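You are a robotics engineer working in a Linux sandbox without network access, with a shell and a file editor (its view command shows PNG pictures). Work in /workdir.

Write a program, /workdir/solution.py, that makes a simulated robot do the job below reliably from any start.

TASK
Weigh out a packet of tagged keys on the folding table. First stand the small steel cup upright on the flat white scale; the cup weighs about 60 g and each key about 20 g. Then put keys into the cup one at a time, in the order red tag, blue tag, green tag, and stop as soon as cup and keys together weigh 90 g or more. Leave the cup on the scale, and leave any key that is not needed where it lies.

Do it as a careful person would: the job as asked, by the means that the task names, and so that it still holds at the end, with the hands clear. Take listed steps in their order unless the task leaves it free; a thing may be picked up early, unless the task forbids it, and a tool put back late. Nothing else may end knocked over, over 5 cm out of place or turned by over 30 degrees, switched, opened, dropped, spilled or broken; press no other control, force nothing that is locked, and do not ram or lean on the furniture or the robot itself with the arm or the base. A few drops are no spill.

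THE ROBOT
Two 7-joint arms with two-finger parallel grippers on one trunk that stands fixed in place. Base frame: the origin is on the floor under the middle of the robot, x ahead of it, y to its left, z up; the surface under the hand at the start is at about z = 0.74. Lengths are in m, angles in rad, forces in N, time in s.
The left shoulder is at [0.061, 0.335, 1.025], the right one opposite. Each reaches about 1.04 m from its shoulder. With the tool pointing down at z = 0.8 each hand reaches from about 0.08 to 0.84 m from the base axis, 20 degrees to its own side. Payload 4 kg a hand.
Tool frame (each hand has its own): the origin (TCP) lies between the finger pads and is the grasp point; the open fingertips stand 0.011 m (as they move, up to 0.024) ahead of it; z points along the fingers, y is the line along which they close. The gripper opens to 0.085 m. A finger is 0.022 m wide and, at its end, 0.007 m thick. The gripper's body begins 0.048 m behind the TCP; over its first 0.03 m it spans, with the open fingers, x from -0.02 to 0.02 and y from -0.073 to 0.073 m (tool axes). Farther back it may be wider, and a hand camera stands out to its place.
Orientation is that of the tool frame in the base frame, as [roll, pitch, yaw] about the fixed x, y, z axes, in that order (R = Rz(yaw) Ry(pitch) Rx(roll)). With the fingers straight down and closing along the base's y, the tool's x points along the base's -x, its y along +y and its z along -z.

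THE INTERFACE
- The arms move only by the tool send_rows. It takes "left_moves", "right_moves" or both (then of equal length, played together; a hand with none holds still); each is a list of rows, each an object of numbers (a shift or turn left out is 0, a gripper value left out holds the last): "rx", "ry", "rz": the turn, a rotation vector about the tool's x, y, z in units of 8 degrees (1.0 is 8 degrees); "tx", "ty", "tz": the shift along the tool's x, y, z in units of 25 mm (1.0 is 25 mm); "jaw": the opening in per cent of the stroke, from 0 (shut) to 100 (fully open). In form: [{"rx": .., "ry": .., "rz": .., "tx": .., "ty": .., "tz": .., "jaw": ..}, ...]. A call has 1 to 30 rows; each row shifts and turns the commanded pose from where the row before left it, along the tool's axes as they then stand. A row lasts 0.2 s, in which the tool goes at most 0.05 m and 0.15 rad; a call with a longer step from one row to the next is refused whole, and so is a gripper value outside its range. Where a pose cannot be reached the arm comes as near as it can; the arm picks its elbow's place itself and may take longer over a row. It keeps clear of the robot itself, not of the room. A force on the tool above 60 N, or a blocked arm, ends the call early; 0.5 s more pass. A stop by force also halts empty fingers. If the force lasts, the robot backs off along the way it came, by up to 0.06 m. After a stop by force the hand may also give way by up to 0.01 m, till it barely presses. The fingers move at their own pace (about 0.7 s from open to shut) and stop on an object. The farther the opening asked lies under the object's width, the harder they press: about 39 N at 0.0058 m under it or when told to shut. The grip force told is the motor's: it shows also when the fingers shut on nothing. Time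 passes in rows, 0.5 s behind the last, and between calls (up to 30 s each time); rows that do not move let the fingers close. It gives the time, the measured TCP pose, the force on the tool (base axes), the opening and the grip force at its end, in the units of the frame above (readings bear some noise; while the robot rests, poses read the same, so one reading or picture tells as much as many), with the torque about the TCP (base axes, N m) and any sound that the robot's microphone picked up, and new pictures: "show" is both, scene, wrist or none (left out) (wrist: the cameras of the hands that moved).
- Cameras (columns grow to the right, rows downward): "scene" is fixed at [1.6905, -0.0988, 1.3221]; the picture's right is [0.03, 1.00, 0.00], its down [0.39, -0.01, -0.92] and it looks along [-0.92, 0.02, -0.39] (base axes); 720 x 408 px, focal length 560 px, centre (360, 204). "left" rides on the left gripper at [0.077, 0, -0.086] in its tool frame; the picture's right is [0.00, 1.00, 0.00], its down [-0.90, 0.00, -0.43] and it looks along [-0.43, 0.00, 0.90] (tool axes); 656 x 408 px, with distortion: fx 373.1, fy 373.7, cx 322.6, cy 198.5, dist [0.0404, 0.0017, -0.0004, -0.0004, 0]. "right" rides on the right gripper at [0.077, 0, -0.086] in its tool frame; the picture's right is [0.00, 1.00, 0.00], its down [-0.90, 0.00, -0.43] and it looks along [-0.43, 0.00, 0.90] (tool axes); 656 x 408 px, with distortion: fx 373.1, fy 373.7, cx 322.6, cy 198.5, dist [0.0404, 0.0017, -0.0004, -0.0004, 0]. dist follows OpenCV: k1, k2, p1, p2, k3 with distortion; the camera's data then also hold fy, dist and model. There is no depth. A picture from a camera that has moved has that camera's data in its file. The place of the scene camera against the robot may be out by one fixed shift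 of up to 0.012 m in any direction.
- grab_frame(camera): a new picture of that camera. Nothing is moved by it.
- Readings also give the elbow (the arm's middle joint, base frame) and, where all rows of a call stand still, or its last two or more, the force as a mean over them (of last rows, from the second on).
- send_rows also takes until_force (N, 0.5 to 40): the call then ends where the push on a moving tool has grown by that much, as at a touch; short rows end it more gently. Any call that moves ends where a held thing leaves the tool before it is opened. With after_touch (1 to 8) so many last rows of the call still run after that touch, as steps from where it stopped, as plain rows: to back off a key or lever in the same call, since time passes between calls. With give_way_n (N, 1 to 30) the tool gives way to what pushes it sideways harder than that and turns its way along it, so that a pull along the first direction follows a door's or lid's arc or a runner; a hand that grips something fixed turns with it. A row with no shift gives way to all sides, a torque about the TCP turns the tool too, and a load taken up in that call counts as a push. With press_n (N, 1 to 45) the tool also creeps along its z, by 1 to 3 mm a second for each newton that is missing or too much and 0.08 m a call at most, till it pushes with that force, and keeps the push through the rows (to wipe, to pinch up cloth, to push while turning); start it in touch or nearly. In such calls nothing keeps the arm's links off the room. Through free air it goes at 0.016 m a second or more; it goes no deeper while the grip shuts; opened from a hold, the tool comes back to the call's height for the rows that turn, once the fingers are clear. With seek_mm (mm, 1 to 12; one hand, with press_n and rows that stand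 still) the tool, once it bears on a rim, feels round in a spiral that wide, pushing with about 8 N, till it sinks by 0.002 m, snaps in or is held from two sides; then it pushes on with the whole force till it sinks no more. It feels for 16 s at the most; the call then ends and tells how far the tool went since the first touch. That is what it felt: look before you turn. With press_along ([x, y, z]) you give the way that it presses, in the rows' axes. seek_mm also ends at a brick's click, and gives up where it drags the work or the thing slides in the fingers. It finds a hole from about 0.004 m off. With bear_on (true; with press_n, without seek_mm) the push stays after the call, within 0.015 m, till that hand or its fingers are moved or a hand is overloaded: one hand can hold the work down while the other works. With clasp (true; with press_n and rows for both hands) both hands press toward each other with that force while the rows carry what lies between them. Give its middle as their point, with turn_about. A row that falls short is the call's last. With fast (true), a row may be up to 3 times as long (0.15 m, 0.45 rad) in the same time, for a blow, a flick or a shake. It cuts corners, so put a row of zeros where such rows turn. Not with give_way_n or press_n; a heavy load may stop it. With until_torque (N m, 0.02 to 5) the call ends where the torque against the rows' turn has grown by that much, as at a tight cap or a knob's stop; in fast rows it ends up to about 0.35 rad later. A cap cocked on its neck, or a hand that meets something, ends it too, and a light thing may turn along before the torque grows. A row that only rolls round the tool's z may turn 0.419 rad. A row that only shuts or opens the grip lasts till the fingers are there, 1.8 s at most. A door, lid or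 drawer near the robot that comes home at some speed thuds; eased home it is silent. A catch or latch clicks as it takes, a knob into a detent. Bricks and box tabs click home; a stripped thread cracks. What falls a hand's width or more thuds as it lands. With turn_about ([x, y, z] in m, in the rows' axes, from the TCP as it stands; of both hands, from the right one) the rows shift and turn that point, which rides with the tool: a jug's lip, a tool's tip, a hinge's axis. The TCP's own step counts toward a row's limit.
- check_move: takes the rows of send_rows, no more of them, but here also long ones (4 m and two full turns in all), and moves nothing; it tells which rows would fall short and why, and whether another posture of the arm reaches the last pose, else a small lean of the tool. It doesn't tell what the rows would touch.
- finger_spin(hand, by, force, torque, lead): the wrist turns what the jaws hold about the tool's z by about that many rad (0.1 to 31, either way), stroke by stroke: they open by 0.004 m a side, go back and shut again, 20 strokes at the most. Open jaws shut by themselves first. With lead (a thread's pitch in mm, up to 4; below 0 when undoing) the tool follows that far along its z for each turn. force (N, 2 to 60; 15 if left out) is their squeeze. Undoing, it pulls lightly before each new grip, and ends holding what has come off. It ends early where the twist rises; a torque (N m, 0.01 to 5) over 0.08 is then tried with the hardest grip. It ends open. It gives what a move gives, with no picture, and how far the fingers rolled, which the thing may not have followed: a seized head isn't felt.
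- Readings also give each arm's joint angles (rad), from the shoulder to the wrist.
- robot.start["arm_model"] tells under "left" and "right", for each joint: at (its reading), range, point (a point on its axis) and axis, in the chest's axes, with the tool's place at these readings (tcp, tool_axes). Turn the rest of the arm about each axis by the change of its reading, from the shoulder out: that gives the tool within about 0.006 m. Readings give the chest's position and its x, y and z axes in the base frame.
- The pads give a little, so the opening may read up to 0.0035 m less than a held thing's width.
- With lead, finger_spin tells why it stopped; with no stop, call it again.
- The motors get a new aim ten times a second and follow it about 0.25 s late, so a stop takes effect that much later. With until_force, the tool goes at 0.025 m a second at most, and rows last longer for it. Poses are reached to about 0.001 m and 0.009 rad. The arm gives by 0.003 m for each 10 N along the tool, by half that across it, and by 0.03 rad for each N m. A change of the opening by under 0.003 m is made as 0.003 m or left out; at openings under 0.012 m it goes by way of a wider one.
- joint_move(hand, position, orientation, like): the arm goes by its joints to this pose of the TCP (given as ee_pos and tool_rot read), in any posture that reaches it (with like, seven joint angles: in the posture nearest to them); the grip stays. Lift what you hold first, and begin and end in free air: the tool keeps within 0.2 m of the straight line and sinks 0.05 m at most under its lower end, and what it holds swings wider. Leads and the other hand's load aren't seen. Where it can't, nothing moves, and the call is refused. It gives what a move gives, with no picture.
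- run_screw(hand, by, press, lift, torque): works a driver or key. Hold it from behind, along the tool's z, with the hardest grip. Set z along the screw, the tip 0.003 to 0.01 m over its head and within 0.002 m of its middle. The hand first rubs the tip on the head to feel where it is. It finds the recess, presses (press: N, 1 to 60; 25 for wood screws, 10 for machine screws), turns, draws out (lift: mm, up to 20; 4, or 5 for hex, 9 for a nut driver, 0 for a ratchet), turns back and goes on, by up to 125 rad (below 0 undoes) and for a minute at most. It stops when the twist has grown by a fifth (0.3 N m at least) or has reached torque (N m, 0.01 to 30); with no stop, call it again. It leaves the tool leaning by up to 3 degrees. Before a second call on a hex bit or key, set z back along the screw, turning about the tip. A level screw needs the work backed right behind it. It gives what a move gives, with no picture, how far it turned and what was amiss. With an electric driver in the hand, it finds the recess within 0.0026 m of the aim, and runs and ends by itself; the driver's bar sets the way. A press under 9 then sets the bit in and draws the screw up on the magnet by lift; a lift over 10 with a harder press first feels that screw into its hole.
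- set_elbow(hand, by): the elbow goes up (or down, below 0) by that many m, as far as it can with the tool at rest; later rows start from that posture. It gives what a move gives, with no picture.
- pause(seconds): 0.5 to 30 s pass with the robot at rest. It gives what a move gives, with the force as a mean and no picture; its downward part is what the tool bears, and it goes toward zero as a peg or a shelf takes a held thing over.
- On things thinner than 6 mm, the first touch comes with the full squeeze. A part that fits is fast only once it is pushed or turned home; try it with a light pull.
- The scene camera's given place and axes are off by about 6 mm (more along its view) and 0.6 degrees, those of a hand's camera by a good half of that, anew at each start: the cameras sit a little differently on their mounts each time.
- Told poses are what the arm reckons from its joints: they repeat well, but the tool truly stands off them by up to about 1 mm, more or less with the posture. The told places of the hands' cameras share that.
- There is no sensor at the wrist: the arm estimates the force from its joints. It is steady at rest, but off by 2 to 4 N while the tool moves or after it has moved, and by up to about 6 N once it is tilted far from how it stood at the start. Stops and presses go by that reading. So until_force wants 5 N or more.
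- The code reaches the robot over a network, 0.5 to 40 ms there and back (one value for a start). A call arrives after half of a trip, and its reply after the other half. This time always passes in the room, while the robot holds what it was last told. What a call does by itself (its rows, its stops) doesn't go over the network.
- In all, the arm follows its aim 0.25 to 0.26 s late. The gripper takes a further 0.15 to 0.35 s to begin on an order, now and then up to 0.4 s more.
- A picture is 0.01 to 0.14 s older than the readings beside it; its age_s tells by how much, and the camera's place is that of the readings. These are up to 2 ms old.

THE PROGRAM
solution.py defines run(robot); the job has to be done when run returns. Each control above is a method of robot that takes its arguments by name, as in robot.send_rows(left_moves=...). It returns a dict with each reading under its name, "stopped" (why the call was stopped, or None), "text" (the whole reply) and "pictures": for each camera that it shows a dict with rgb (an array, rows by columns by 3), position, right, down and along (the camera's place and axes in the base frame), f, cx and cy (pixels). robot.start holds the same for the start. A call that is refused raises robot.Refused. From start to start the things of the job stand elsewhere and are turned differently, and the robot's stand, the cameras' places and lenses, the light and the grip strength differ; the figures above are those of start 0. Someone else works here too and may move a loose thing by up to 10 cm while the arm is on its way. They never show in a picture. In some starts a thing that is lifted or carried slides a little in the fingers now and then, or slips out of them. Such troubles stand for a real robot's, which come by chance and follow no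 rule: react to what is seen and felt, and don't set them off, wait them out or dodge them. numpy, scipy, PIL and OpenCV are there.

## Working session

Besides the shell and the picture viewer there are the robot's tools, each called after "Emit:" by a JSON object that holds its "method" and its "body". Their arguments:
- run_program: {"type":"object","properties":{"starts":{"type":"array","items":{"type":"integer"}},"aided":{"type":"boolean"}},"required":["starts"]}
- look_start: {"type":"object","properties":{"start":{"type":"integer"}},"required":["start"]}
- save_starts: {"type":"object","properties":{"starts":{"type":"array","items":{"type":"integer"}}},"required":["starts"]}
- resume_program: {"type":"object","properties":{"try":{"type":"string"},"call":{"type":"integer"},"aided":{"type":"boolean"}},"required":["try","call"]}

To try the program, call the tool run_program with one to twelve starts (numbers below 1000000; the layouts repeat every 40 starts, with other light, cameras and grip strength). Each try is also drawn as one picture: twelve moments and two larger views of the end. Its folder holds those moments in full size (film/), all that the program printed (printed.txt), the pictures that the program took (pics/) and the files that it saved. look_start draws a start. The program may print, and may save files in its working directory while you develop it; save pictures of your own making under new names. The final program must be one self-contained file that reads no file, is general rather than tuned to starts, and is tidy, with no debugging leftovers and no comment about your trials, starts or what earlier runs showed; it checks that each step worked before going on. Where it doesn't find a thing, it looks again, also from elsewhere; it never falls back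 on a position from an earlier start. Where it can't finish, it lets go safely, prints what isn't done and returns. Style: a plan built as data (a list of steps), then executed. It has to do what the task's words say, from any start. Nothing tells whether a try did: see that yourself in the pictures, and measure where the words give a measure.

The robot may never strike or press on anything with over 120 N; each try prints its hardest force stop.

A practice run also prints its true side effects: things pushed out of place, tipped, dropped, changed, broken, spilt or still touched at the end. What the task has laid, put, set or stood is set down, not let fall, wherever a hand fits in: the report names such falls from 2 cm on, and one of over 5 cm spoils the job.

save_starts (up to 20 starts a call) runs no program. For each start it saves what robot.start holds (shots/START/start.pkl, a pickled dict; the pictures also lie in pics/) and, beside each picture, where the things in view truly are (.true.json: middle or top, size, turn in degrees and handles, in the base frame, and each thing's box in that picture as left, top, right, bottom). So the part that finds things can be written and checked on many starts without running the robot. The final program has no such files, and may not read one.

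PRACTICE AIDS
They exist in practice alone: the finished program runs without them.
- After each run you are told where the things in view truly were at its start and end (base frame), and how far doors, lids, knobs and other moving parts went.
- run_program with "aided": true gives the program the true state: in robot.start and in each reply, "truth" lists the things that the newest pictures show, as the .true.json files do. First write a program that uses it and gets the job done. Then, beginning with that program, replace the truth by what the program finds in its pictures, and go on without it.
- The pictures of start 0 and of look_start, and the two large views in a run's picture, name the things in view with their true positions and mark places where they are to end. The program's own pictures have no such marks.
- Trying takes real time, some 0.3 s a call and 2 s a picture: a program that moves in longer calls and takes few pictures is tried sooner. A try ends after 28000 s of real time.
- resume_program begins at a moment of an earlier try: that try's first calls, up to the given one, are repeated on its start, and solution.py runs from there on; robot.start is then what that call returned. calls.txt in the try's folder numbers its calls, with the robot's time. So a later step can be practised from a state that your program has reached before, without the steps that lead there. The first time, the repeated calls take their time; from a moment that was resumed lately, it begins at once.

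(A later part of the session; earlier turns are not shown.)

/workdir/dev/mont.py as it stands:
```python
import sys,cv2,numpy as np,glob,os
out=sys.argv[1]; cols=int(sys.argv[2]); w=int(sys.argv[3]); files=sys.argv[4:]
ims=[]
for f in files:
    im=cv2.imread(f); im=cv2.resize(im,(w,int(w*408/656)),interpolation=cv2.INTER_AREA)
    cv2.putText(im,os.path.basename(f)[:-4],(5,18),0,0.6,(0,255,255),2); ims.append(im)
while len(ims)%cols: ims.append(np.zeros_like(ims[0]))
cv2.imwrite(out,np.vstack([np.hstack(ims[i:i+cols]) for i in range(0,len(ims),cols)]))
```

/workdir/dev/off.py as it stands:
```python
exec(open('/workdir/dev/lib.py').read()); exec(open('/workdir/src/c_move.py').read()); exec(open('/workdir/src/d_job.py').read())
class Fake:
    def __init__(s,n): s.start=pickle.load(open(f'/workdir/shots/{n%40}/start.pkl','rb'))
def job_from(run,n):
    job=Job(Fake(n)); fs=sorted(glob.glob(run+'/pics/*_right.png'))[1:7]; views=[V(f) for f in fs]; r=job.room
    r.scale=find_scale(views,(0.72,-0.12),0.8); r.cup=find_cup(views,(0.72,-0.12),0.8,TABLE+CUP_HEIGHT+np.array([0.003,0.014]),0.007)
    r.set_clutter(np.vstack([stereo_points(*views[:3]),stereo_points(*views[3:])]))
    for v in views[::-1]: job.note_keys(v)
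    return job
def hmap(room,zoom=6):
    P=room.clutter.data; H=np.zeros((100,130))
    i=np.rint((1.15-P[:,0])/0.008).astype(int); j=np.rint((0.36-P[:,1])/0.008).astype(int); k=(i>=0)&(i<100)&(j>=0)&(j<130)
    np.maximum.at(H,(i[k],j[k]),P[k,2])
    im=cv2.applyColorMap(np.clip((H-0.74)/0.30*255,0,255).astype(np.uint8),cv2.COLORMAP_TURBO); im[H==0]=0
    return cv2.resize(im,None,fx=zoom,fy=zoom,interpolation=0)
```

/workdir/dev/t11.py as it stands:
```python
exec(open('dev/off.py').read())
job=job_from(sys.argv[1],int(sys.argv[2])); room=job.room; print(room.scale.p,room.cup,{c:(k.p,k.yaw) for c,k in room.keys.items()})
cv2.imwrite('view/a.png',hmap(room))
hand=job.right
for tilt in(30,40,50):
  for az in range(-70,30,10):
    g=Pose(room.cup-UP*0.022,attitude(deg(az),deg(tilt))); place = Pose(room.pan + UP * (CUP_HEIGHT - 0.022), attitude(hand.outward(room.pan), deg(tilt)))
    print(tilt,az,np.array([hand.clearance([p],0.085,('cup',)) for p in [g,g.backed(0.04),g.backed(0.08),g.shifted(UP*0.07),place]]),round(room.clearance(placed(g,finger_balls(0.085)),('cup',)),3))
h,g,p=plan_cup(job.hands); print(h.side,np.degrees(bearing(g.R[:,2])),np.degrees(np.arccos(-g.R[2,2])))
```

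Emit:
{"method": "run_program", "body": {"starts": [1,2,3,4,5,6,7,8,9,10,11,12]}}

```text
start 1: the program ran to its end; ended at 79 s after 54 calls; force stops 0; side effects: none; picture: runs/007_start1/film.png
truly, at the start (base frame, m): steel cup middle [0.8, -0.35, 0.787], turned -90.0 degrees; packing scale pan top [0.838, -0.12, 0.758], turned -90.0 degrees; house key with tag middle [0.614, -0.161, 0.744], turned -103.0 degrees; house key with tag middle [0.649, -0.061, 0.744], turned 7.0 degrees; white kettle lid middle [0.603, -0.421, 0.963], turned to -0.0 degrees (shut 0.0, open 82.0); white kettle middle [0.577, -0.411, 0.862], turned 160.0 degrees; white kettle switch middle [0.588, -0.312, 0.786], turned to 0.0 degrees (shut 0.0, open 14.0); kettle base middle [0.607, -0.421, 0.759], turned 160.0 degrees; house key with tag middle [0.544, -0.07, 0.744], turned -90.0 degrees; wicker tray middle [0.67, -0.415, 0.767], turned -90.0 degrees; kettle base plug middle [0.75, -0.588, 0.93], turned 180.0 degrees
truly, at the end (base frame, m): steel cup middle [0.84, -0.119, 0.797], turned -25.0 degrees; packing scale pan top [0.838, -0.12, 0.758], turned -90.0 degrees; house key with tag middle [0.613, -0.166, 0.744], turned -105.0 degrees; house key with tag middle [0.649, -0.061, 0.744], turned 7.0 degrees; packing scale tare button middle [0.734, -0.175, 0.759], slid to -0.0 (shut 0.0, open 0.002); house key with tag middle [0.544, -0.07, 0.744], turned -90.0 degrees; white kettle switch middle [0.588, -0.312, 0.786], turned to 0.0 degrees (shut 0.0, open 14.0); packing scale middle [0.82, -0.12, 0.749], turned -90.0 degrees; wicker tray middle [0.67, -0.415, 0.767], turned -90.0 degrees; white kettle middle [0.577, -0.411, 0.862], turned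 160.0 degrees; kettle base middle [0.607, -0.421, 0.759], turned 160.0 degrees; white kettle lid middle [0.603, -0.421, 0.963], turned to -0.0 degrees (shut 0.0, open 82.0); kettle base cord middle [0.698, -0.549, 0.824]; root tea box middle [1.008, -0.38, 0.837], turned -83.0 degrees; root tea box middle [1.011, -0.378, 0.772], turned -83.0 degrees; kettle base plug middle [0.75, -0.588, 0.93], turned 180.0 degrees
truly, parts that move: white kettle lid turns from 0 (shut) to 82 (open) degrees: -0 at the start, -0 to -0 on the way, -0 at the end; white kettle switch turns from 0 (shut) to 14 (open) degrees: 0 at the start, 0 to 0 on the way, 0 at the end; packing scale tare button slides from 0 (shut) to 2 (open) mm: -0 at the start, -0 to -0 on the way, -0 at the end
cup [ 0.8024 -0.3478  0.8268] [ 0.8007 -0.3495  0.8251]
gap 0.0728 True [-0.0003  0.0005  0.0026]
inspect [ 0.821  -0.1186  0.758 ] [ 0.842  -0.1185  0.836 ] 60
red right 1.13 0.77 [-0.0125  0.      0.0257] [ 0.1736 -0.     -0.9848] 0.044 (array([ 0.0365,  0.1707, -0.    ]), -0.4790645352859282)
key [ 0.6448 -0.1658  0.74  ] 2.930624334355668 (array([ 0.6434, -0.1673,  0.74  ]), 2.9093162295887707)
touch True [ 0.0002  0.0001 -0.0029]
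TROUBLE add_key ['red'] the right hand was stopped in row 5 (right hand): the held thing left the tool; the commanded pose is now the measured one

start 2: the program ran to its end; ended at 47 s after 34 calls; force stops 0; side effects: hall cup is still touched; picture: runs/007_start2/film.png
truly, at the start (base frame, m): steel cup middle [0.8, -0.3, 0.787], turned -90.0 degrees; packing scale pan top [0.838, -0.07, 0.758], turned -90.0 degrees; house key with tag middle [0.603, -0.108, 0.744], turned 62.0 degrees; house key with tag middle [0.591, 0.048, 0.744], turned -56.0 degrees; white kettle lid middle [0.603, -0.37, 0.963], turned to -0.0 degrees (shut 0.0, open 82.0); white kettle middle [0.577, -0.36, 0.862], turned 160.0 degrees; white kettle switch middle [0.588, -0.261, 0.786], turned to 0.0 degrees (shut 0.0, open 14.0); kettle base middle [0.607, -0.371, 0.759], turned 160.0 degrees; wicker tray middle [0.67, -0.365, 0.767], turned -90.0 degrees; kettle base cord middle [0.698, -0.498, 0.824]; kettle base plug middle [0.75, -0.538, 0.93], turned -180.0 degrees; house key with tag middle [0.544, -0.02, 0.744], turned -90.0 degrees; packing scale tare button middle [0.734, -0.125, 0.759], slid to -0.0 (shut 0.0, open 0.002)
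truly, at the end (base frame, m): steel cup middle [0.799, -0.299, 0.817], turned -90.0 degrees; packing scale pan top [0.838, -0.07, 0.758], turned -90.0 degrees; house key with tag middle [0.603, -0.108, 0.744], turned 62.0 degrees; house key with tag middle [0.591, 0.048, 0.744], turned -56.0 degrees; wicker tray middle [0.67, -0.365, 0.767], turned -90.0 degrees; packing scale tare button middle [0.734, -0.125, 0.759], slid to -0.0 (shut 0.0, open 0.002); root tea box middle [1.008, -0.33, 0.837], turned -83.0 degrees; kettle base middle [0.607, -0.371, 0.759], turned 160.0 degrees; white kettle switch middle [0.588, -0.261, 0.786], turned to 0.0 degrees (shut 0.0, open 14.0); root tea box middle [1.011, -0.328, 0.772], turned -83.0 degrees; kettle base cord middle [0.698, -0.498, 0.824]; white kettle middle [0.577, -0.36, 0.862], turned 160.0 degrees; packing scale middle [0.82, -0.07, 0.749], turned -90.0 degrees; white kettle lid middle [0.603, -0.37, 0.963], turned to -0.0 degrees (shut 0.0, open 82.0); kettle base plug middle [0.75, -0.538, 0.93], turned -180.0 degrees; mild noodle pack middle [1.148, -0.182, 0.758], turned -91.0 degrees
truly, parts that move: white kettle lid turns from 0 (shut) to 82 (open) degrees: -0 at the start, -0 to -0 on the way, -0 at the end; white kettle switch turns from 0 (shut) to 14 (open) degrees: 0 at the start, 0 to 0 on the way, 0 at the end; packing scale tare button slides from 0 (shut) to 2 (open) mm: -0 at the start, -0 to -0 on the way, -0 at the end
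cup [ 0.801  -0.3003  0.828 ] [ 0.8008 -0.3006  0.8269]
TROUBLE stand_cup [] the right hand has no clear way

start 3: the program ran to its end; ended at 155 s after 94 calls; force stops 0; side effects: none; picture: runs/007_start3/film.png
truly, at the start (base frame, m): steel cup middle [0.8, -0.3, 0.787], turned -90.0 degrees; packing scale pan top [0.838, -0.07, 0.758], turned -90.0 degrees; house key with tag middle [0.599, -0.084, 0.744], turned -114.0 degrees; house key with tag middle [0.675, 0.093, 0.744], turned 105.0 degrees; white kettle lid middle [0.603, -0.371, 0.963], turned to -0.0 degrees (shut 0.0, open 82.0); white kettle middle [0.577, -0.361, 0.862], turned 160.0 degrees; white kettle switch middle [0.588, -0.262, 0.786], turned to 0.0 degrees (shut 0.0, open 14.0); kettle base middle [0.607, -0.371, 0.759], turned 160.0 degrees; wicker tray middle [0.67, -0.365, 0.767], turned -90.0 degrees; kettle base plug middle [0.75, -0.538, 0.93], turned 180.0 degrees; kettle base cord middle [0.698, -0.499, 0.824]; house key with tag middle [0.544, -0.02, 0.744], turned -90.0 degrees; packing scale tare button middle [0.734, -0.125, 0.759], slid to -0.0 (shut 0.0, open 0.002)
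truly, at the end (base frame, m): steel cup middle [0.837, -0.072, 0.797], turned -21.0 degrees; packing scale pan top [0.838, -0.07, 0.758], turned -90.0 degrees; house key with tag middle [0.841, -0.073, 0.806], turned -75.0 degrees; house key with tag middle [0.836, -0.077, 0.808], turned -85.0 degrees; white kettle lid middle [0.603, -0.371, 0.963], turned to -0.0 degrees (shut 0.0, open 82.0); white kettle middle [0.577, -0.361, 0.862], turned 160.0 degrees; white kettle switch middle [0.588, -0.262, 0.786], turned to 0.0 degrees (shut 0.0, open 14.0); kettle base middle [0.607, -0.371, 0.759], turned 160.0 degrees
truly, parts that move: white kettle lid turns from 0 (shut) to 82 (open) degrees: -0 at the start, -0 to -0 on the way, -0 at the end; white kettle switch turns from 0 (shut) to 14 (open) degrees: 0 at the start, 0 to 0 on the way, 0 at the end; packing scale tare button slides from 0 (shut) to 2 (open) mm: -0 at the start, -0 to -0 on the way, -0 at the end
cup [ 0.7994 -0.2999  0.8282] [ 0.7992 -0.2988  0.826 ]
gap 0.072 True [-0.0008  0.0006  0.0011]
inspect [ 0.8186 -0.0702  0.758 ] [ 0.8364 -0.0714  0.836 ] 60
red right 1.13 0.77 [-0.0125  0.      0.0257] [ 0.1736 -0.     -0.9848] 0.044 (array([ 0.0721,  0.159 , -0.    ]), -0.8079588131295585)
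key [ 0.6231 -0.0967  0.74  ] 2.7159466607879046 (array([ 0.6229, -0.0947,  0.74  ]), 2.715139905453463)
touch True [ 0.0006  0.0005 -0.0019]
release 0.7683360850073486 [-0.0133 -0.0045  0.004 ]
gap 0.0281 False [-0.0003  0.0002 -0.    ] [ 0.8241  0.2739 -0.4958]
inspect [ 0.8186 -0.0704  0.758 ] [ 0.8369 -0.0717  0.836 ] 76
blue left 0.13 1.59 [-0.0125  0.      0.0257] [ 0.1736 -0.     -0.9848] 0.044 (array([ 0.0415, -0.1695,  0.    ]), -2.4798607626127187)
key [0.6449 0.0821 0.74  ] 0.2403534311563265 (array([0.6465, 0.0852, 0.74  ]), 0.24524007797545322)
touch True [ 0.0006  0.0001 -0.0027]
release 1.5939117461388466 [-0.0168  0.0088  0.01  ]
gap 0.0281 False [0.0001 0.0002 0.0001] [ 0.8317 -0.439  -0.3399]
inspect [ 0.8195 -0.0704  0.758 ] None 92

start 4: the program ran to its end; ended at 134 s after 83 calls; force stops 0; side effects: none; picture: runs/007_start4/film.png
truly, at the start (base frame, m): steel cup middle [0.85, -0.25, 0.787], turned -90.0 degrees; packing scale pan top [0.888, -0.02, 0.758], turned -90.0 degrees; house key with tag middle [0.634, -0.063, 0.744], turned -39.0 degrees; house key with tag middle [0.671, 0.179, 0.744], turned 51.0 degrees; white kettle lid middle [0.653, -0.32, 0.963], turned to -0.0 degrees (shut 0.0, open 82.0); white kettle middle [0.627, -0.31, 0.862], turned 160.0 degrees; white kettle switch middle [0.638, -0.211, 0.786], turned to 0.0 degrees (shut 0.0, open 14.0); kettle base middle [0.657, -0.321, 0.759], turned 160.0 degrees; wicker tray middle [0.72, -0.315, 0.767], turned -90.0 degrees; kettle base cord middle [0.748, -0.448, 0.824]; kettle base plug middle [0.8, -0.488, 0.93], turned -180.0 degrees; house key with tag middle [0.594, 0.03, 0.744], turned -90.0 degrees
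truly, at the end (base frame, m): steel cup middle [0.886, -0.018, 0.797], turned -30.0 degrees; packing scale pan top [0.888, -0.02, 0.758], turned -90.0 degrees; house key with tag middle [0.889, -0.02, 0.806], turned -114.0 degrees; house key with tag middle [0.724, 0.071, 0.744], turned 0.0 degrees; house key with tag middle [0.594, 0.03, 0.744], turned -90.0 degrees; packing scale middle [0.87, -0.02, 0.749], turned -90.0 degrees; packing scale tare button middle [0.784, -0.075, 0.759], slid to -0.0 (shut 0.0, open 0.002); white kettle lid middle [0.653, -0.32, 0.963], turned to -0.0 degrees (shut 0.0, open 82.0); white kettle switch middle [0.638, -0.211, 0.786], turned to 0.0 degrees (shut 0.0, open 14.0); white kettle middle [0.627, -0.31, 0.862], turned 160.0 degrees; wicker tray middle [0.72, -0.315, 0.767], turned -90.0 degrees
truly, parts that move: white kettle lid turns from 0 (shut) to 82 (open) degrees: -0 at the start, -0 to -0 on the way, -0 at the end; white kettle switch turns from 0 (shut) to 14 (open) degrees: 0 at the start, 0 to 0 on the way, 0 at the end; packing scale tare button slides from 0 (shut) to 2 (open) mm: -0 at the start, -0 to -0 on the way, -0 at the end
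cup [ 0.8489 -0.247   0.8271] [ 0.8506 -0.248   0.8267]
gap 0.0714 True [ 0.0007  0.     -0.0044]
inspect [ 0.8692 -0.0188  0.758 ] [ 0.887  -0.0175  0.836 ] 60
red left 0.13 0.77 [-0.0125  0.      0.0257] [ 0.1736 -0.     -0.9848] 0.044 (array([-0.1376,  0.1074,  0.    ]), 1.457557226278178)
key [ 0.6486 -0.0392  0.74  ] -2.2333340954707324 (array([ 0.6516, -0.0416,  0.74  ]), -2.259893908699285)
touch True [ 0.0003 -0.0002 -0.0029]
release 0.7683360850073486 [-0.0129  0.0055  0.004 ]
gap 0.0281 False [-0.0004  0.0004 -0.0002] [ 0.7925 -0.3452 -0.5028]
inspect [ 0.8685 -0.0194  0.758 ] [ 0.8872 -0.0189  0.836 ] 76
blue left 0.13 1.97 [-0.0125  0.      0.0257] [ 0.1736 -0.     -0.9848] 0.044 (array([-0.1078, -0.1373,  0.    ]), 2.6996586558765108)
key [0.6449 0.197  0.74  ] -0.6656108182044298 (array([0.649 , 0.1972, 0.74  ]), -0.6858380938382578)
touch True [ 0.0003  0.0006 -0.0027]
release 1.9683360850073488 [-0.0175  0.0075  0.016 ]
TROUBLE add_key ['blue'] the left hand was stopped in row 14 (left hand): the held thing left the tool; the commanded pose is now the measured one

start 5: the program ran to its end; ended at 163 s after 96 calls; force stops 0; side effects: none; picture: runs/007_start5/film.png
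truly, at the start (base frame, m): steel cup middle [0.8, -0.3, 0.787], turned -90.0 degrees; packing scale pan top [0.838, -0.07, 0.758], turned -90.0 degrees; house key with tag middle [0.657, -0.134, 0.744], turned -7.0 degrees; house key with tag middle [0.749, 0.105, 0.744], turned 157.0 degrees; white kettle lid middle [0.603, -0.371, 0.963], turned to -0.0 degrees (shut 0.0, open 82.0); white kettle middle [0.577, -0.361, 0.862], turned 160.0 degrees; white kettle switch middle [0.588, -0.262, 0.786], turned to 0.0 degrees (shut 0.0, open 14.0); kettle base middle [0.607, -0.371, 0.759], turned 160.0 degrees; wicker tray middle [0.67, -0.365, 0.767], turned -90.0 degrees; kettle base cord middle [0.698, -0.499, 0.824]; kettle base plug middle [0.75, -0.538, 0.93], turned 180.0 degrees; house key with tag middle [0.544, -0.02, 0.744], turned -90.0 degrees; packing scale tare button middle [0.734, -0.125, 0.759], slid to -0.0 (shut 0.0, open 0.002)
truly, at the end (base frame, m): steel cup middle [0.839, -0.067, 0.797], turned -31.0 degrees; packing scale pan top [0.838, -0.07, 0.758], turned -90.0 degrees; house key with tag middle [0.844, -0.067, 0.806], turned -121.0 degrees; house key with tag middle [0.839, -0.061, 0.809], turned -108.0 degrees; white kettle lid middle [0.603, -0.371, 0.963], turned to -0.0 degrees (shut 0.0, open 82.0); white kettle middle [0.577, -0.361, 0.862], turned 160.0 degrees; white kettle switch middle [0.588, -0.262, 0.786], turned to 0.0 degrees (shut 0.0, open 14.0); kettle base middle [0.607, -0.371, 0.759], turned 160.0 degrees
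truly, parts that move: white kettle lid turns from 0 (shut) to 82 (open) degrees: -0 at the start, -0 to -0 on the way, -0 at the end; white kettle switch turns from 0 (shut) to 14 (open) degrees: 0 at the start, 0 to 0 on the way, 0 at the end; packing scale tare button slides from 0 (shut) to 2 (open) mm: -0 at the start, -0 to -0 on the way, -0 at the end
cup [ 0.8008 -0.295   0.826 ] [ 0.8005 -0.2983  0.8251]
gap 0.0725 True [ 0.0008 -0.0011 -0.0009]
inspect [ 0.8186 -0.0673  0.758 ] [ 0.8374 -0.0644  0.836 ] 60
red left 0.69 0.77 [-0.0125  0.      0.0257] [ 0.1736 -0.     -0.9848] 0.044 (array([-0.1738,  0.0163,  0.    ]), 2.092721208683864)
key [ 0.6585 -0.1003  0.74  ] -1.664045896417383 (array([ 0.6604, -0.1042,  0.74  ]), -1.703995589606911)
touch True [ 0.0008 -0.0002 -0.0036]
release 0.7683360850073486 [-0.0124  0.0064  0.004 ]
gap 0.0281 False [ 0.0005 -0.0006 -0.0004] [ 0.7696 -0.3969 -0.5002]
inspect [ 0.8187 -0.0696  0.758 ] [ 0.839  -0.0671  0.836 ] 76
blue right 1.8 1.59 [-0.0158  0.      0.026 ] [ 0.342  -0.     -0.9397] 0.044 (array([ 0.3236, -0.1309,  0.    ]), -2.497611139346981)
key [0.7352 0.0858 0.74  ] 1.186285084549823 (array([0.7391, 0.0794, 0.74  ]), 1.175159421681743)
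touch True [ 0.0017 -0.0003 -0.0016]
release 1.5939117461388466 [-0.019  -0.0013  0.004 ]
gap 0.0281 False [ 0.0003  0.     -0.0003] [ 0.8641  0.0556 -0.5002]
inspect [ 0.8184 -0.0677  0.758 ] None 92

start 6: the program ran to its end; ended at 149 s after 94 calls; force stops 0; side effects: none; picture: runs/007_start6/film.png
truly, at the start (base frame, m): steel cup middle [0.8, -0.3, 0.787], turned -90.0 degrees; packing scale pan top [0.838, -0.07, 0.758], turned -90.0 degrees; house key with tag middle [0.621, -0.099, 0.744], turned 14.0 degrees; house key with tag middle [0.701, 0.121, 0.744], turned -109.0 degrees; white kettle lid middle [0.603, -0.371, 0.963], turned to -0.0 degrees (shut 0.0, open 82.0); white kettle middle [0.577, -0.361, 0.862], turned 160.0 degrees; white kettle switch middle [0.588, -0.262, 0.786], turned to 0.0 degrees (shut 0.0, open 14.0); kettle base middle [0.607, -0.371, 0.759], turned 160.0 degrees; house key with tag middle [0.544, -0.02, 0.744], turned -90.0 degrees; wicker tray middle [0.67, -0.365, 0.767], turned -90.0 degrees; kettle base plug middle [0.75, -0.538, 0.93], turned 180.0 degrees; kettle base cord middle [0.698, -0.499, 0.824]
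truly, at the end (base frame, m): steel cup middle [0.84, -0.067, 0.797], turned -32.0 degrees; packing scale pan top [0.838, -0.07, 0.758], turned -90.0 degrees; house key with tag middle [0.844, -0.069, 0.806], turned -117.0 degrees; house key with tag middle [0.837, -0.067, 0.809], turned -116.0 degrees; white kettle lid middle [0.603, -0.371, 0.963], turned to -0.0 degrees (shut 0.0, open 82.0); white kettle middle [0.577, -0.361, 0.862], turned 160.0 degrees; white kettle switch middle [0.588, -0.262, 0.786], turned to 0.0 degrees (shut 0.0, open 14.0); kettle base middle [0.607, -0.371, 0.759], turned 160.0 degrees
truly, parts that move: white kettle lid turns from 0 (shut) to 82 (open) degrees: -0 at the start, -0 to -0 on the way, -0 at the end; white kettle switch turns from 0 (shut) to 14 (open) degrees: 0 at the start, 0 to 0 on the way, 0 at the end; packing scale tare button slides from 0 (shut) to 2 (open) mm: -0 at the start, -0 to -0 on the way, -0 at the end
cup [ 0.8023 -0.297   0.8285] [ 0.8011 -0.2985  0.8275]
gap 0.072 True [ 0.0006 -0.0003  0.0016]
inspect [ 0.8207 -0.0678  0.758 ] [ 0.842  -0.0654  0.836 ] 60
red left 0.13 0.77 [-0.0125  0.      0.0257] [ 0.1736 -0.     -0.9848] 0.044 (array([-0.1692, -0.0428,  0.    ]), 2.4350309004358257)
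key [ 0.6169 -0.0688  0.74  ] -1.323269467190053 (array([ 0.6139, -0.0713,  0.74  ]), -1.3377334357740607)
touch True [-0.0002  0.0004 -0.0022]
release 0.7683360850073486 [-0.0125  0.0064  0.004 ]
gap 0.0281 False [-0.0004 -0.     -0.0005] [ 0.7701 -0.3959 -0.5002]
inspect [ 0.82   -0.0706  0.758 ] [ 0.8414 -0.0686  0.836 ] 76
blue left 0.53 2.1 [-0.009  -0.      0.0247] [ 0.  0. -1.] 0.044 (array([ 0., -0.,  0.]), -0.023205021653896374)
key [0.7305 0.116  0.74  ] 2.8017348371889765 (array([0.7288, 0.1117, 0.74  ]), 2.789453137189858)
touch True [-0.0001 -0.0002 -0.0027]
release 2.099502112523148 [-0.0169  0.0087  0.016 ]
gap 0.0281 False [ 0.0005 -0.0007  0.0004] [ 0.8594 -0.441  -0.2588]
inspect [ 0.8201 -0.0704  0.758 ] [ 0.8403 -0.0682  0.836 ] 92

start 7: the program ran to its end; ended at 169 s after 103 calls; force stops 0; side effects: none; picture: runs/007_start7/film.png
truly, at the start (base frame, m): steel cup middle [0.85, -0.3, 0.787], turned -90.0 degrees; packing scale pan top [0.888, -0.07, 0.758], turned -90.0 degrees; house key with tag middle [0.654, -0.089, 0.744], turned -97.0 degrees; house key with tag middle [0.752, 0.118, 0.744], turned -61.0 degrees; white kettle lid middle [0.653, -0.371, 0.963], turned to -0.0 degrees (shut 0.0, open 82.0); white kettle middle [0.627, -0.361, 0.862], turned 160.0 degrees; white kettle switch middle [0.638, -0.262, 0.786], turned to 0.0 degrees (shut 0.0, open 14.0); house key with tag middle [0.594, -0.02, 0.744], turned -90.0 degrees
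truly, at the end (base frame, m): steel cup middle [0.887, -0.068, 0.797], turned -22.0 degrees; packing scale pan top [0.888, -0.07, 0.758], turned -90.0 degrees; house key with tag middle [0.891, -0.069, 0.806], turned -113.0 degrees; house key with tag middle [0.885, -0.068, 0.81], turned -114.0 degrees; white kettle lid middle [0.653, -0.371, 0.963], turned to -0.0 degrees (shut 0.0, open 82.0); white kettle middle [0.627, -0.361, 0.862], turned 160.0 degrees; white kettle switch middle [0.638, -0.262, 0.786], turned to 0.0 degrees (shut 0.0, open 14.0)
truly, parts that move: white kettle lid turns from 0 (shut) to 82 (open) degrees: -0 at the start, -0 to -0 on the way, -0 at the end; white kettle switch turns from 0 (shut) to 14 (open) degrees: 0 at the start, 0 to 0 on the way, 0 at the end; packing scale tare button slides from 0 (shut) to 2 (open) mm: -0 at the start, -0 to -0 on the way, -0 at the end
cup [ 0.8484 -0.2974  0.8235] [ 0.8491 -0.2994  0.8244]
gap 0.0716 True [ 0.0005  0.0002 -0.0019]
inspect [ 0.8675 -0.0689  0.758 ] [ 0.8855 -0.0662  0.836 ] 60
red left 1.2 0.77 [-0.0055 -0.      0.0257] [-0.1736  0.     -0.9848] 0.044 (array([-0.0208, -0.1733,  0.    ]), 0.47883241851316605)
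key [ 0.6794 -0.0893  0.74  ] 3.0218761895799355 (array([ 0.6821, -0.0922,  0.74  ]), 3.0488475129805934)
touch True [ 0.0003 -0.0005 -0.0019]
release 0.7683360850073486 [-0.0126  0.0061  0.004 ]
gap 0.0281 False [ 0.0008 -0.0011 -0.001 ] [ 0.8883 -0.4272 -0.1688]
inspect [ 0.87   -0.0721  0.758 ] [ 0.8884 -0.0697  0.836 ] 76
blue left 1.2 2.57 [-0.0055 -0.      0.0257] [-0.1736  0.     -0.9848] 0.044 (array([ 0.0887, -0.1503,  0.    ]), 0.8042235363371004)
key [0.7724 0.1337 0.74  ] -2.6081782959854136 None
blue left 1.2 2.57 [-0.0055 -0.      0.0257] [-0.1736  0.     -0.9848] 0.044 (array([ 0.0863, -0.1517,  0.    ]), 0.7899877095228813)
key [0.7765 0.1309 0.74  ] -2.6246937748216594 (array([0.7776, 0.1321, 0.74  ]), -2.613567319580959)
touch True [ 0.0004 -0.0006 -0.0019]
release 2.568336085007349 [-0.0171  0.0084  0.022 ]
gap 0.0281 False [-0.0001 -0.0007 -0.001 ] [ 0.8857 -0.4301 -0.1749]
inspect [ 0.8699 -0.0718  0.758 ] [ 0.8878 -0.0691  0.836 ] 92

start 8: the program ran to its end; ended at 125 s after 81 calls; force stops 0; side effects: none; picture: runs/007_start8/film.png
truly, at the start (base frame, m): steel cup middle [0.8, -0.3, 0.787], turned -90.0 degrees; packing scale pan top [0.838, -0.07, 0.758], turned -90.0 degrees; house key with tag middle [0.664, -0.09, 0.744], turned -90.0 degrees; house key with tag middle [0.757, 0.127, 0.744], turned -95.0 degrees; white kettle lid middle [0.603, -0.371, 0.963], turned to -0.0 degrees (shut 0.0, open 82.0); white kettle middle [0.577, -0.361, 0.862], turned 160.0 degrees; white kettle switch middle [0.588, -0.262, 0.786], turned to 0.0 degrees (shut 0.0, open 14.0); kettle base middle [0.607, -0.371, 0.759], turned 160.0 degrees; house key with tag middle [0.544, -0.02, 0.744], turned -90.0 degrees
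truly, at the end (base frame, m): steel cup middle [0.839, -0.067, 0.797], turned -31.0 degrees; packing scale pan top [0.838, -0.07, 0.758], turned -90.0 degrees; house key with tag middle [0.843, -0.069, 0.805], turned -121.0 degrees; house key with tag middle [0.672, 0.098, 0.744], turned -108.0 degrees; packing scale middle [0.82, -0.07, 0.749], turned -90.0 degrees; packing scale tare button middle [0.734, -0.125, 0.759], slid to -0.0 (shut 0.0, open 0.002); house key with tag middle [0.544, -0.02, 0.744], turned -90.0 degrees; white kettle lid middle [0.603, -0.371, 0.963], turned to -0.0 degrees (shut 0.0, open 82.0); white kettle middle [0.577, -0.361, 0.862], turned 160.0 degrees; white kettle switch middle [0.588, -0.262, 0.786], turned to 0.0 degrees (shut 0.0, open 14.0); kettle base middle [0.607, -0.371, 0.759], turned 160.0 degrees
truly, parts that move: white kettle lid turns from 0 (shut) to 82 (open) degrees: -0 at the start, -0 to -0 on the way, -0 at the end; white kettle switch turns from 0 (shut) to 14 (open) degrees: 0 at the start, 0 to 0 on the way, 0 at the end; packing scale tare button slides from 0 (shut) to 2 (open) mm: -0 at the start, -0 to -0 on the way, -0 at the end
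cup [ 0.8032 -0.2974  0.8258] [ 0.8019 -0.3006  0.8263]
gap 0.072 True [-0.0007  0.0004  0.0017]
inspect [ 0.8218 -0.0688  0.758 ] [ 0.8425 -0.0669  0.836 ] 60
red left 2.59 1.89 [ 0.0078 -0.      0.026 ] [-0.342   0.     -0.9397] 0.044 (array([-0.0007, -0.3491,  0.    ]), 0.5883245997690318)
key [ 0.6968 -0.0856  0.74  ] 3.139545937027517 (array([ 0.6923, -0.0902,  0.74  ]), 3.1409020466013375)
touch True [ 0.0005 -0.0004 -0.0013]
release 1.6683360850073488 [-0.0124  0.0064  0.013 ]
gap 0.0281 False [-0.0006 -0.0018  0.0002] [ 0.8859 -0.4639  0.0008]
inspect [ 0.8198 -0.0695  0.758 ] [ 0.8409 -0.0683  0.836 ] 76
blue left 1.2 1.8 [-0.0055 -0.      0.0257] [-0.1736  0.     -0.9848] 0.044 (array([-0.0137, -0.174 ,  0.    ]), 0.19157987493533524)
key [0.7909 0.1319 0.74  ] 3.0627683968502883 (array([0.7852, 0.1248, 0.74  ]), 3.0631357454002064)
blue left 1.2 1.8 [-0.0055 -0.      0.0257] [-0.1736  0.     -0.9848] 0.044 (array([-0.0137, -0.174 ,  0.    ]), 0.20288867839176605)
key [0.7852 0.1248 0.74  ] 3.0631357454002064 (array([0.7854, 0.1248, 0.74  ]), 3.059944550154808)
touch True [-0.0002  0.0004 -0.002 ]
TROUBLE add_key ['blue'] the fingers shut to 0.000 m, not on the tag

start 9: the program ran to its end; ended at 157 s after 93 calls; force stops 0; side effects: none; picture: runs/007_start9/film.png
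truly, at the start (base frame, m): steel cup middle [0.8, -0.3, 0.787], turned -90.0 degrees; packing scale pan top [0.838, -0.07, 0.758], turned -90.0 degrees; house key with tag middle [0.642, -0.044, 0.744], turned -161.0 degrees; house key with tag middle [0.721, 0.129, 0.744], turned -136.0 degrees; white kettle lid middle [0.603, -0.371, 0.963], turned to -0.0 degrees (shut 0.0, open 82.0); white kettle middle [0.577, -0.361, 0.862], turned 160.0 degrees; white kettle switch middle [0.588, -0.262, 0.786], turned to 0.0 degrees (shut 0.0, open 14.0); kettle base middle [0.607, -0.371, 0.759], turned 160.0 degrees; wicker tray middle [0.67, -0.365, 0.767], turned -90.0 degrees; kettle base cord middle [0.698, -0.499, 0.824]; kettle base plug middle [0.75, -0.538, 0.93], turned 180.0 degrees; house key with tag middle [0.544, -0.02, 0.744], turned -90.0 degrees
truly, at the end (base frame, m): steel cup middle [0.838, -0.069, 0.797], turned -21.0 degrees; packing scale pan top [0.838, -0.07, 0.758], turned -90.0 degrees; house key with tag middle [0.843, -0.07, 0.806], turned -76.0 degrees; house key with tag middle [0.837, -0.074, 0.808], turned -86.0 degrees; white kettle lid middle [0.603, -0.371, 0.963], turned to -0.0 degrees (shut 0.0, open 82.0); white kettle middle [0.577, -0.361, 0.862], turned 160.0 degrees; white kettle switch middle [0.588, -0.262, 0.786], turned to 0.0 degrees (shut 0.0, open 14.0); kettle base middle [0.607, -0.371, 0.759], turned 160.0 degrees
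truly, parts that move: white kettle lid turns from 0 (shut) to 82 (open) degrees: -0 at the start, -0 to -0 on the way, -0 at the end; white kettle switch turns from 0 (shut) to 14 (open) degrees: 0 at the start, 0 to 0 on the way, 0 at the end; packing scale tare button slides from 0 (shut) to 2 (open) mm: -0 at the start, -0 to -0 on the way, -0 at the end
cup [ 0.8019 -0.299   0.8272] [ 0.8012 -0.3001  0.8264]
gap 0.0724 True [-0.0002  0.0013  0.0004]
inspect [ 0.821  -0.0698  0.758 ] [ 0.8404 -0.0691  0.836 ] 60
red right 1.13 0.77 [-0.0125  0.      0.0257] [ 0.1736 -0.     -0.9848] 0.044 (array([ 0.165 ,  0.0569, -0.    ]), -1.6380148237967644)
key [ 0.6522 -0.0689  0.74  ] 1.9030670861701773 (array([ 0.6521, -0.0709,  0.74  ]), 1.908523032373634)
touch True [ 0.0003 -0.     -0.0019]
release 0.7683360850073486 [-0.0133 -0.0045  0.004 ]
gap 0.028 False [ 0.     -0.0005 -0.0002] [ 0.8182  0.2834 -0.5002]
inspect [ 0.821 -0.07   0.758] [ 0.8406 -0.0693  0.836 ] 76
blue left 1.2 1.59 [-0.0055 -0.      0.0257] [-0.1736  0.     -0.9848] 0.044 (array([-0.1229, -0.1239,  0.    ]), -0.45832906448248334)
key [0.7416 0.1102 0.74  ] 2.3603301862038624 (array([0.7407, 0.1079, 0.74  ]), 2.3495121036463473)
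touch True [ 0.0007  0.     -0.0024]
release 1.5939117461388466 [-0.0169  0.0088  0.01  ]
gap 0.028 False [ 0.0004  0.0002 -0.0009] [ 0.8844 -0.4667 -0.0066]
inspect [ 0.8201 -0.0711  0.758 ] [ 0.8395 -0.0703  0.836 ] 92

start 10: the program ran to its end; ended at 151 s after 92 calls; force stops 0; side effects: none; picture: runs/007_start10/film.png
truly, at the start (base frame, m): steel cup middle [0.8, -0.3, 0.787], turned -90.0 degrees; packing scale pan top [0.838, -0.07, 0.758], turned -90.0 degrees; house key with tag middle [0.662, -0.063, 0.744], turned -17.0 degrees; house key with tag middle [0.764, 0.101, 0.744], turned 173.0 degrees; white kettle lid middle [0.603, -0.371, 0.963], turned to -0.0 degrees (shut 0.0, open 82.0); white kettle middle [0.577, -0.361, 0.862], turned 160.0 degrees; white kettle switch middle [0.588, -0.262, 0.786], turned to 0.0 degrees (shut 0.0, open 14.0); house key with tag middle [0.544, -0.02, 0.744], turned -90.0 degrees; kettle base middle [0.607, -0.371, 0.759], turned 160.0 degrees; wicker tray middle [0.67, -0.365, 0.767], turned -90.0 degrees; kettle base plug middle [0.75, -0.538, 0.93], turned 180.0 degrees; kettle base cord middle [0.698, -0.499, 0.824]
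truly, at the end (base frame, m): steel cup middle [0.838, -0.07, 0.797], turned -20.0 degrees; packing scale pan top [0.838, -0.07, 0.758], turned -90.0 degrees; house key with tag middle [0.841, -0.074, 0.806], turned -110.0 degrees; house key with tag middle [0.834, -0.073, 0.809], turned -123.0 degrees; white kettle lid middle [0.603, -0.371, 0.963], turned to -0.0 degrees (shut 0.0, open 82.0); white kettle middle [0.577, -0.361, 0.862], turned 160.0 degrees; white kettle switch middle [0.588, -0.262, 0.786], turned to 0.0 degrees (shut 0.0, open 14.0); kettle base middle [0.607, -0.371, 0.759], turned 160.0 degrees
truly, parts that move: white kettle lid turns from 0 (shut) to 82 (open) degrees: -0 at the start, -0 to -0 on the way, -0 at the end; white kettle switch turns from 0 (shut) to 14 (open) degrees: 0 at the start, 0 to 0 on the way, 0 at the end; packing scale tare button slides from 0 (shut) to 2 (open) mm: -0 at the start, -0 to -0 on the way, -0 at the end
cup [ 0.7962 -0.3004  0.8227] [ 0.7991 -0.3002  0.8253]
gap 0.0705 True [ 0.0002  0.0001 -0.0002]
inspect [ 0.8176 -0.0711  0.758 ] [ 0.8368 -0.0701  0.836 ] 60
red left 1.88 0.77 [-0.0125  0.      0.0257] [ 0.1736 -0.     -0.9848] 0.044 (array([-0.1673,  0.0496,  0.    ]), 1.8154516782727903)
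key [ 0.6668 -0.0359  0.74  ] -1.8587039732424728 (array([ 0.67  , -0.0362,  0.74  ]), -1.8638862660815294)
touch True [ 0.0008 -0.0001 -0.0018]
release 0.7683360850073486 [-0.0124  0.0065  0.004 ]
gap 0.028 False [0.0006 0.0004 0.0004] [ 0.7638 -0.4026 -0.5045]
inspect [ 0.82   -0.0699  0.758 ] [ 0.839  -0.0694  0.836 ] 76
blue left 2.45 2.19 [-0.0055  0.0017  0.0271] [-0.1736 -0.0858 -0.9811] 0.044 (array([-0.1841, -0.0641,  0.    ]), -1.3339201694873442)
key [0.758  0.0721 0.74  ] 1.4466291600245467 (array([0.761 , 0.0731, 0.74  ]), 1.452291671769869)
touch True [ 0.0005 -0.0002 -0.0014]
release 2.1939117461388467 [-0.0102  0.016   0.004 ]
gap 0.0285 False [-0.0005  0.0002  0.0007] [ 0.6062 -0.7953  0.0077]
inspect [ 0.8199 -0.0699  0.758 ] [ 0.8391 -0.0705  0.836 ] 92

start 11: the program ran to its end; ended at 163 s after 95 calls; force stops 0; side effects: none; picture: runs/007_start11/film.png
truly, at the start (base frame, m): steel cup middle [0.8, -0.25, 0.787], turned -90.0 degrees; packing scale pan top [0.838, -0.02, 0.758], turned -90.0 degrees; house key with tag middle [0.61, -0.071, 0.744], turned -93.0 degrees; house key with tag middle [0.587, 0.142, 0.744], turned -20.0 degrees; white kettle lid middle [0.603, -0.321, 0.963], turned to -0.0 degrees (shut 0.0, open 82.0); white kettle middle [0.577, -0.311, 0.862], turned 160.0 degrees; white kettle switch middle [0.588, -0.212, 0.786], turned to 0.0 degrees (shut 0.0, open 14.0); kettle base plug middle [0.75, -0.488, 0.93], turned 180.0 degrees; kettle base middle [0.607, -0.321, 0.759], turned 160.0 degrees; kettle base cord middle [0.698, -0.449, 0.824]; house key with tag middle [0.544, 0.03, 0.744], turned -90.0 degrees; wicker tray middle [0.67, -0.315, 0.767], turned -90.0 degrees
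truly, at the end (base frame, m): steel cup middle [0.839, -0.021, 0.797], turned -74.0 degrees; packing scale pan top [0.838, -0.02, 0.758], turned -90.0 degrees; house key with tag middle [0.843, -0.02, 0.806], turned -67.0 degrees; house key with tag middle [0.837, -0.027, 0.809], turned -90.0 degrees; white kettle lid middle [0.603, -0.321, 0.963], turned to -0.0 degrees (shut 0.0, open 82.0); white kettle middle [0.577, -0.311, 0.862], turned 160.0 degrees; white kettle switch middle [0.588, -0.212, 0.786], turned to 0.0 degrees (shut 0.0, open 14.0); kettle base middle [0.607, -0.321, 0.759], turned 160.0 degrees
truly, parts that move: white kettle lid turns from 0 (shut) to 82 (open) degrees: -0 at the start, -0 to -0 on the way, -0 at the end; white kettle switch turns from 0 (shut) to 14 (open) degrees: 0 at the start, 0 to 0 on the way, 0 at the end; packing scale tare button slides from 0 (shut) to 2 (open) mm: -0 at the start, -0 to -0 on the way, -0 at the end
cup [ 0.7999 -0.2499  0.8272] [ 0.8002 -0.2499  0.8268]
gap 0.0712 True [ 0.001  -0.0001  0.0009]
inspect [ 0.8202 -0.0201  0.758 ] [ 0.8406 -0.0211  0.836 ] 60
red right 1.13 0.77 [-0.0125  0.      0.0257] [ 0.1736 -0.     -0.9848] 0.044 (array([ 0.0065,  0.1744, -0.    ]), -0.4504092809588407)
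key [ 0.639  -0.0728  0.74  ] 3.1043463434424377 (array([ 0.6374, -0.0724,  0.74  ]), 3.0878280637662487)
touch True [ 0.0004  0.0005 -0.001 ]
release 0.7683360850073486 [-0.013  -0.0052  0.004 ]
gap 0.0279 False [ 0.0013  0.0003 -0.    ] [ 0.8052  0.3186 -0.5002]
inspect [ 0.8195 -0.0194  0.758 ] [ 0.8403 -0.0203  0.836 ] 76
blue left 0.13 1.59 [-0.0125  0.      0.0257] [ 0.1736 -0.     -0.9848] 0.044 (array([-0.1635,  0.0611,  0.    ]), 1.4972791018091236)
key [0.5984 0.1654 0.74  ] -1.9285231058440193 (array([0.5971, 0.1697, 0.74  ]), -1.925839537049143)
touch True [ 0.0005 -0.0011 -0.0024]
release 1.5939117461388466 [-0.0173  0.0079  0.01  ]
gap 0.0279 False [0.0001 0.0002 0.    ] [ 0.8514 -0.398  -0.3417]
inspect [ 0.8203 -0.0202  0.758 ] [ 0.8404 -0.0213  0.836 ] 92

start 12: the program ran to its end; ended at 132 s after 80 calls; force stops 0; side effects: none; picture: runs/007_start12/film.png
truly, at the start (base frame, m): steel cup middle [0.85, -0.3, 0.787], turned -90.0 degrees; packing scale pan top [0.888, -0.07, 0.758], turned -90.0 degrees; house key with tag middle [0.7, -0.15, 0.744], turned 43.0 degrees; house key with tag middle [0.721, 0.109, 0.744], turned 64.0 degrees; white kettle lid middle [0.653, -0.37, 0.963], turned to -0.0 degrees (shut 0.0, open 82.0); white kettle middle [0.627, -0.36, 0.862], turned 160.0 degrees; house key with tag middle [0.594, -0.02, 0.744], turned -90.0 degrees; white kettle switch middle [0.638, -0.261, 0.786], turned to 0.0 degrees (shut 0.0, open 14.0); kettle base middle [0.657, -0.371, 0.759], turned 160.0 degrees
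truly, at the end (base frame, m): steel cup middle [0.888, -0.071, 0.797], turned -22.0 degrees; packing scale pan top [0.888, -0.07, 0.758], turned -90.0 degrees; house key with tag middle [0.891, -0.072, 0.805], turned -112.0 degrees; house key with tag middle [0.64, 0.084, 0.744], turned 81.0 degrees; house key with tag middle [0.594, -0.02, 0.744], turned -90.0 degrees; packing scale tare button middle [0.784, -0.125, 0.759], slid to -0.0 (shut 0.0, open 0.002); packing scale middle [0.87, -0.07, 0.749], turned -90.0 degrees; white kettle lid middle [0.653, -0.37, 0.963], turned to -0.0 degrees (shut 0.0, open 82.0); white kettle switch middle [0.638, -0.261, 0.786], turned to 0.0 degrees (shut 0.0, open 14.0); white kettle middle [0.627, -0.36, 0.862], turned 160.0 degrees
truly, parts that move: white kettle lid turns from 0 (shut) to 82 (open) degrees: -0 at the start, -0 to -0 on the way, -0 at the end; white kettle switch turns from 0 (shut) to 14 (open) degrees: 0 at the start, 0 to 0 on the way, 0 at the end; packing scale tare button slides from 0 (shut) to 2 (open) mm: -0 at the start, -0 to -0 on the way, -0 at the end
cup [ 0.8504 -0.2996  0.8253] [ 0.8503 -0.2994  0.8264]
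gap 0.0723 True [-0.     -0.0001  0.0011]
inspect [ 0.8699 -0.0696  0.758 ] [ 0.889  -0.0707  0.836 ] 60
red left 0.46 0.77 [-0.0125  0.      0.0257] [ 0.1736 -0.     -0.9848] 0.044 (array([-0.1277, -0.119 ,  0.    ]), 2.9606431900498063)
key [ 0.6805 -0.1281  0.74  ] -0.8206406437396379 (array([ 0.6798, -0.1293,  0.74  ]), -0.8249158573357065)
touch True [ 0.0002  0.0001 -0.0026]
release 0.7683360850073486 [-0.0126  0.0062  0.004 ]
gap 0.0281 False [ 0.0001  0.0001 -0.0014] [ 0.7743 -0.3821 -0.5045]
inspect [ 0.8692 -0.072   0.758 ] [ 0.8889 -0.0736  0.836 ] 76
blue left 0.66 2.19 [-0.0125  0.      0.0257] [ 0.1736 -0.     -0.9848] 0.044 (array([-0.0766, -0.1568,  0.    ]), 3.010590496217967)
key [0.6958 0.121  0.74  ] -0.45422328289226793 (array([0.6949, 0.1208, 0.74  ]), -0.4644345880323438)
touch True [ 0.0002 -0.0003 -0.0028]
TROUBLE add_key ['blue'] the fingers shut to 0.000 m, not on the tag
```

```bash
cd /workdir; python3 dev/mont.py view/b.png 3 480 $(ls runs/007_start1/pics/*.png | tail -n 4 | head -3) $(ls runs/007_start4/pics/*.png | tail -n 4| head -3) $(ls runs/007_start8/pics/*.png | tail -n 3) $(ls runs/007_start12/pics/*.png | tail -n 3); python3 dev/t11.py runs/007_start2 2 | head -1
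```

```text
[ 0.8209 -0.071   0.758 ] [ 0.8009 -0.3001  0.8273] {'red': (array([ 0.5788, -0.0946,  0.74  ]), -0.5015636434711122), 'green': (array([ 0.5728, -0.0203,  0.74  ]), 3.1401877309034743), 'blue': (array([0.6156, 0.0634, 0.74  ]), -2.529918190057622)}
```

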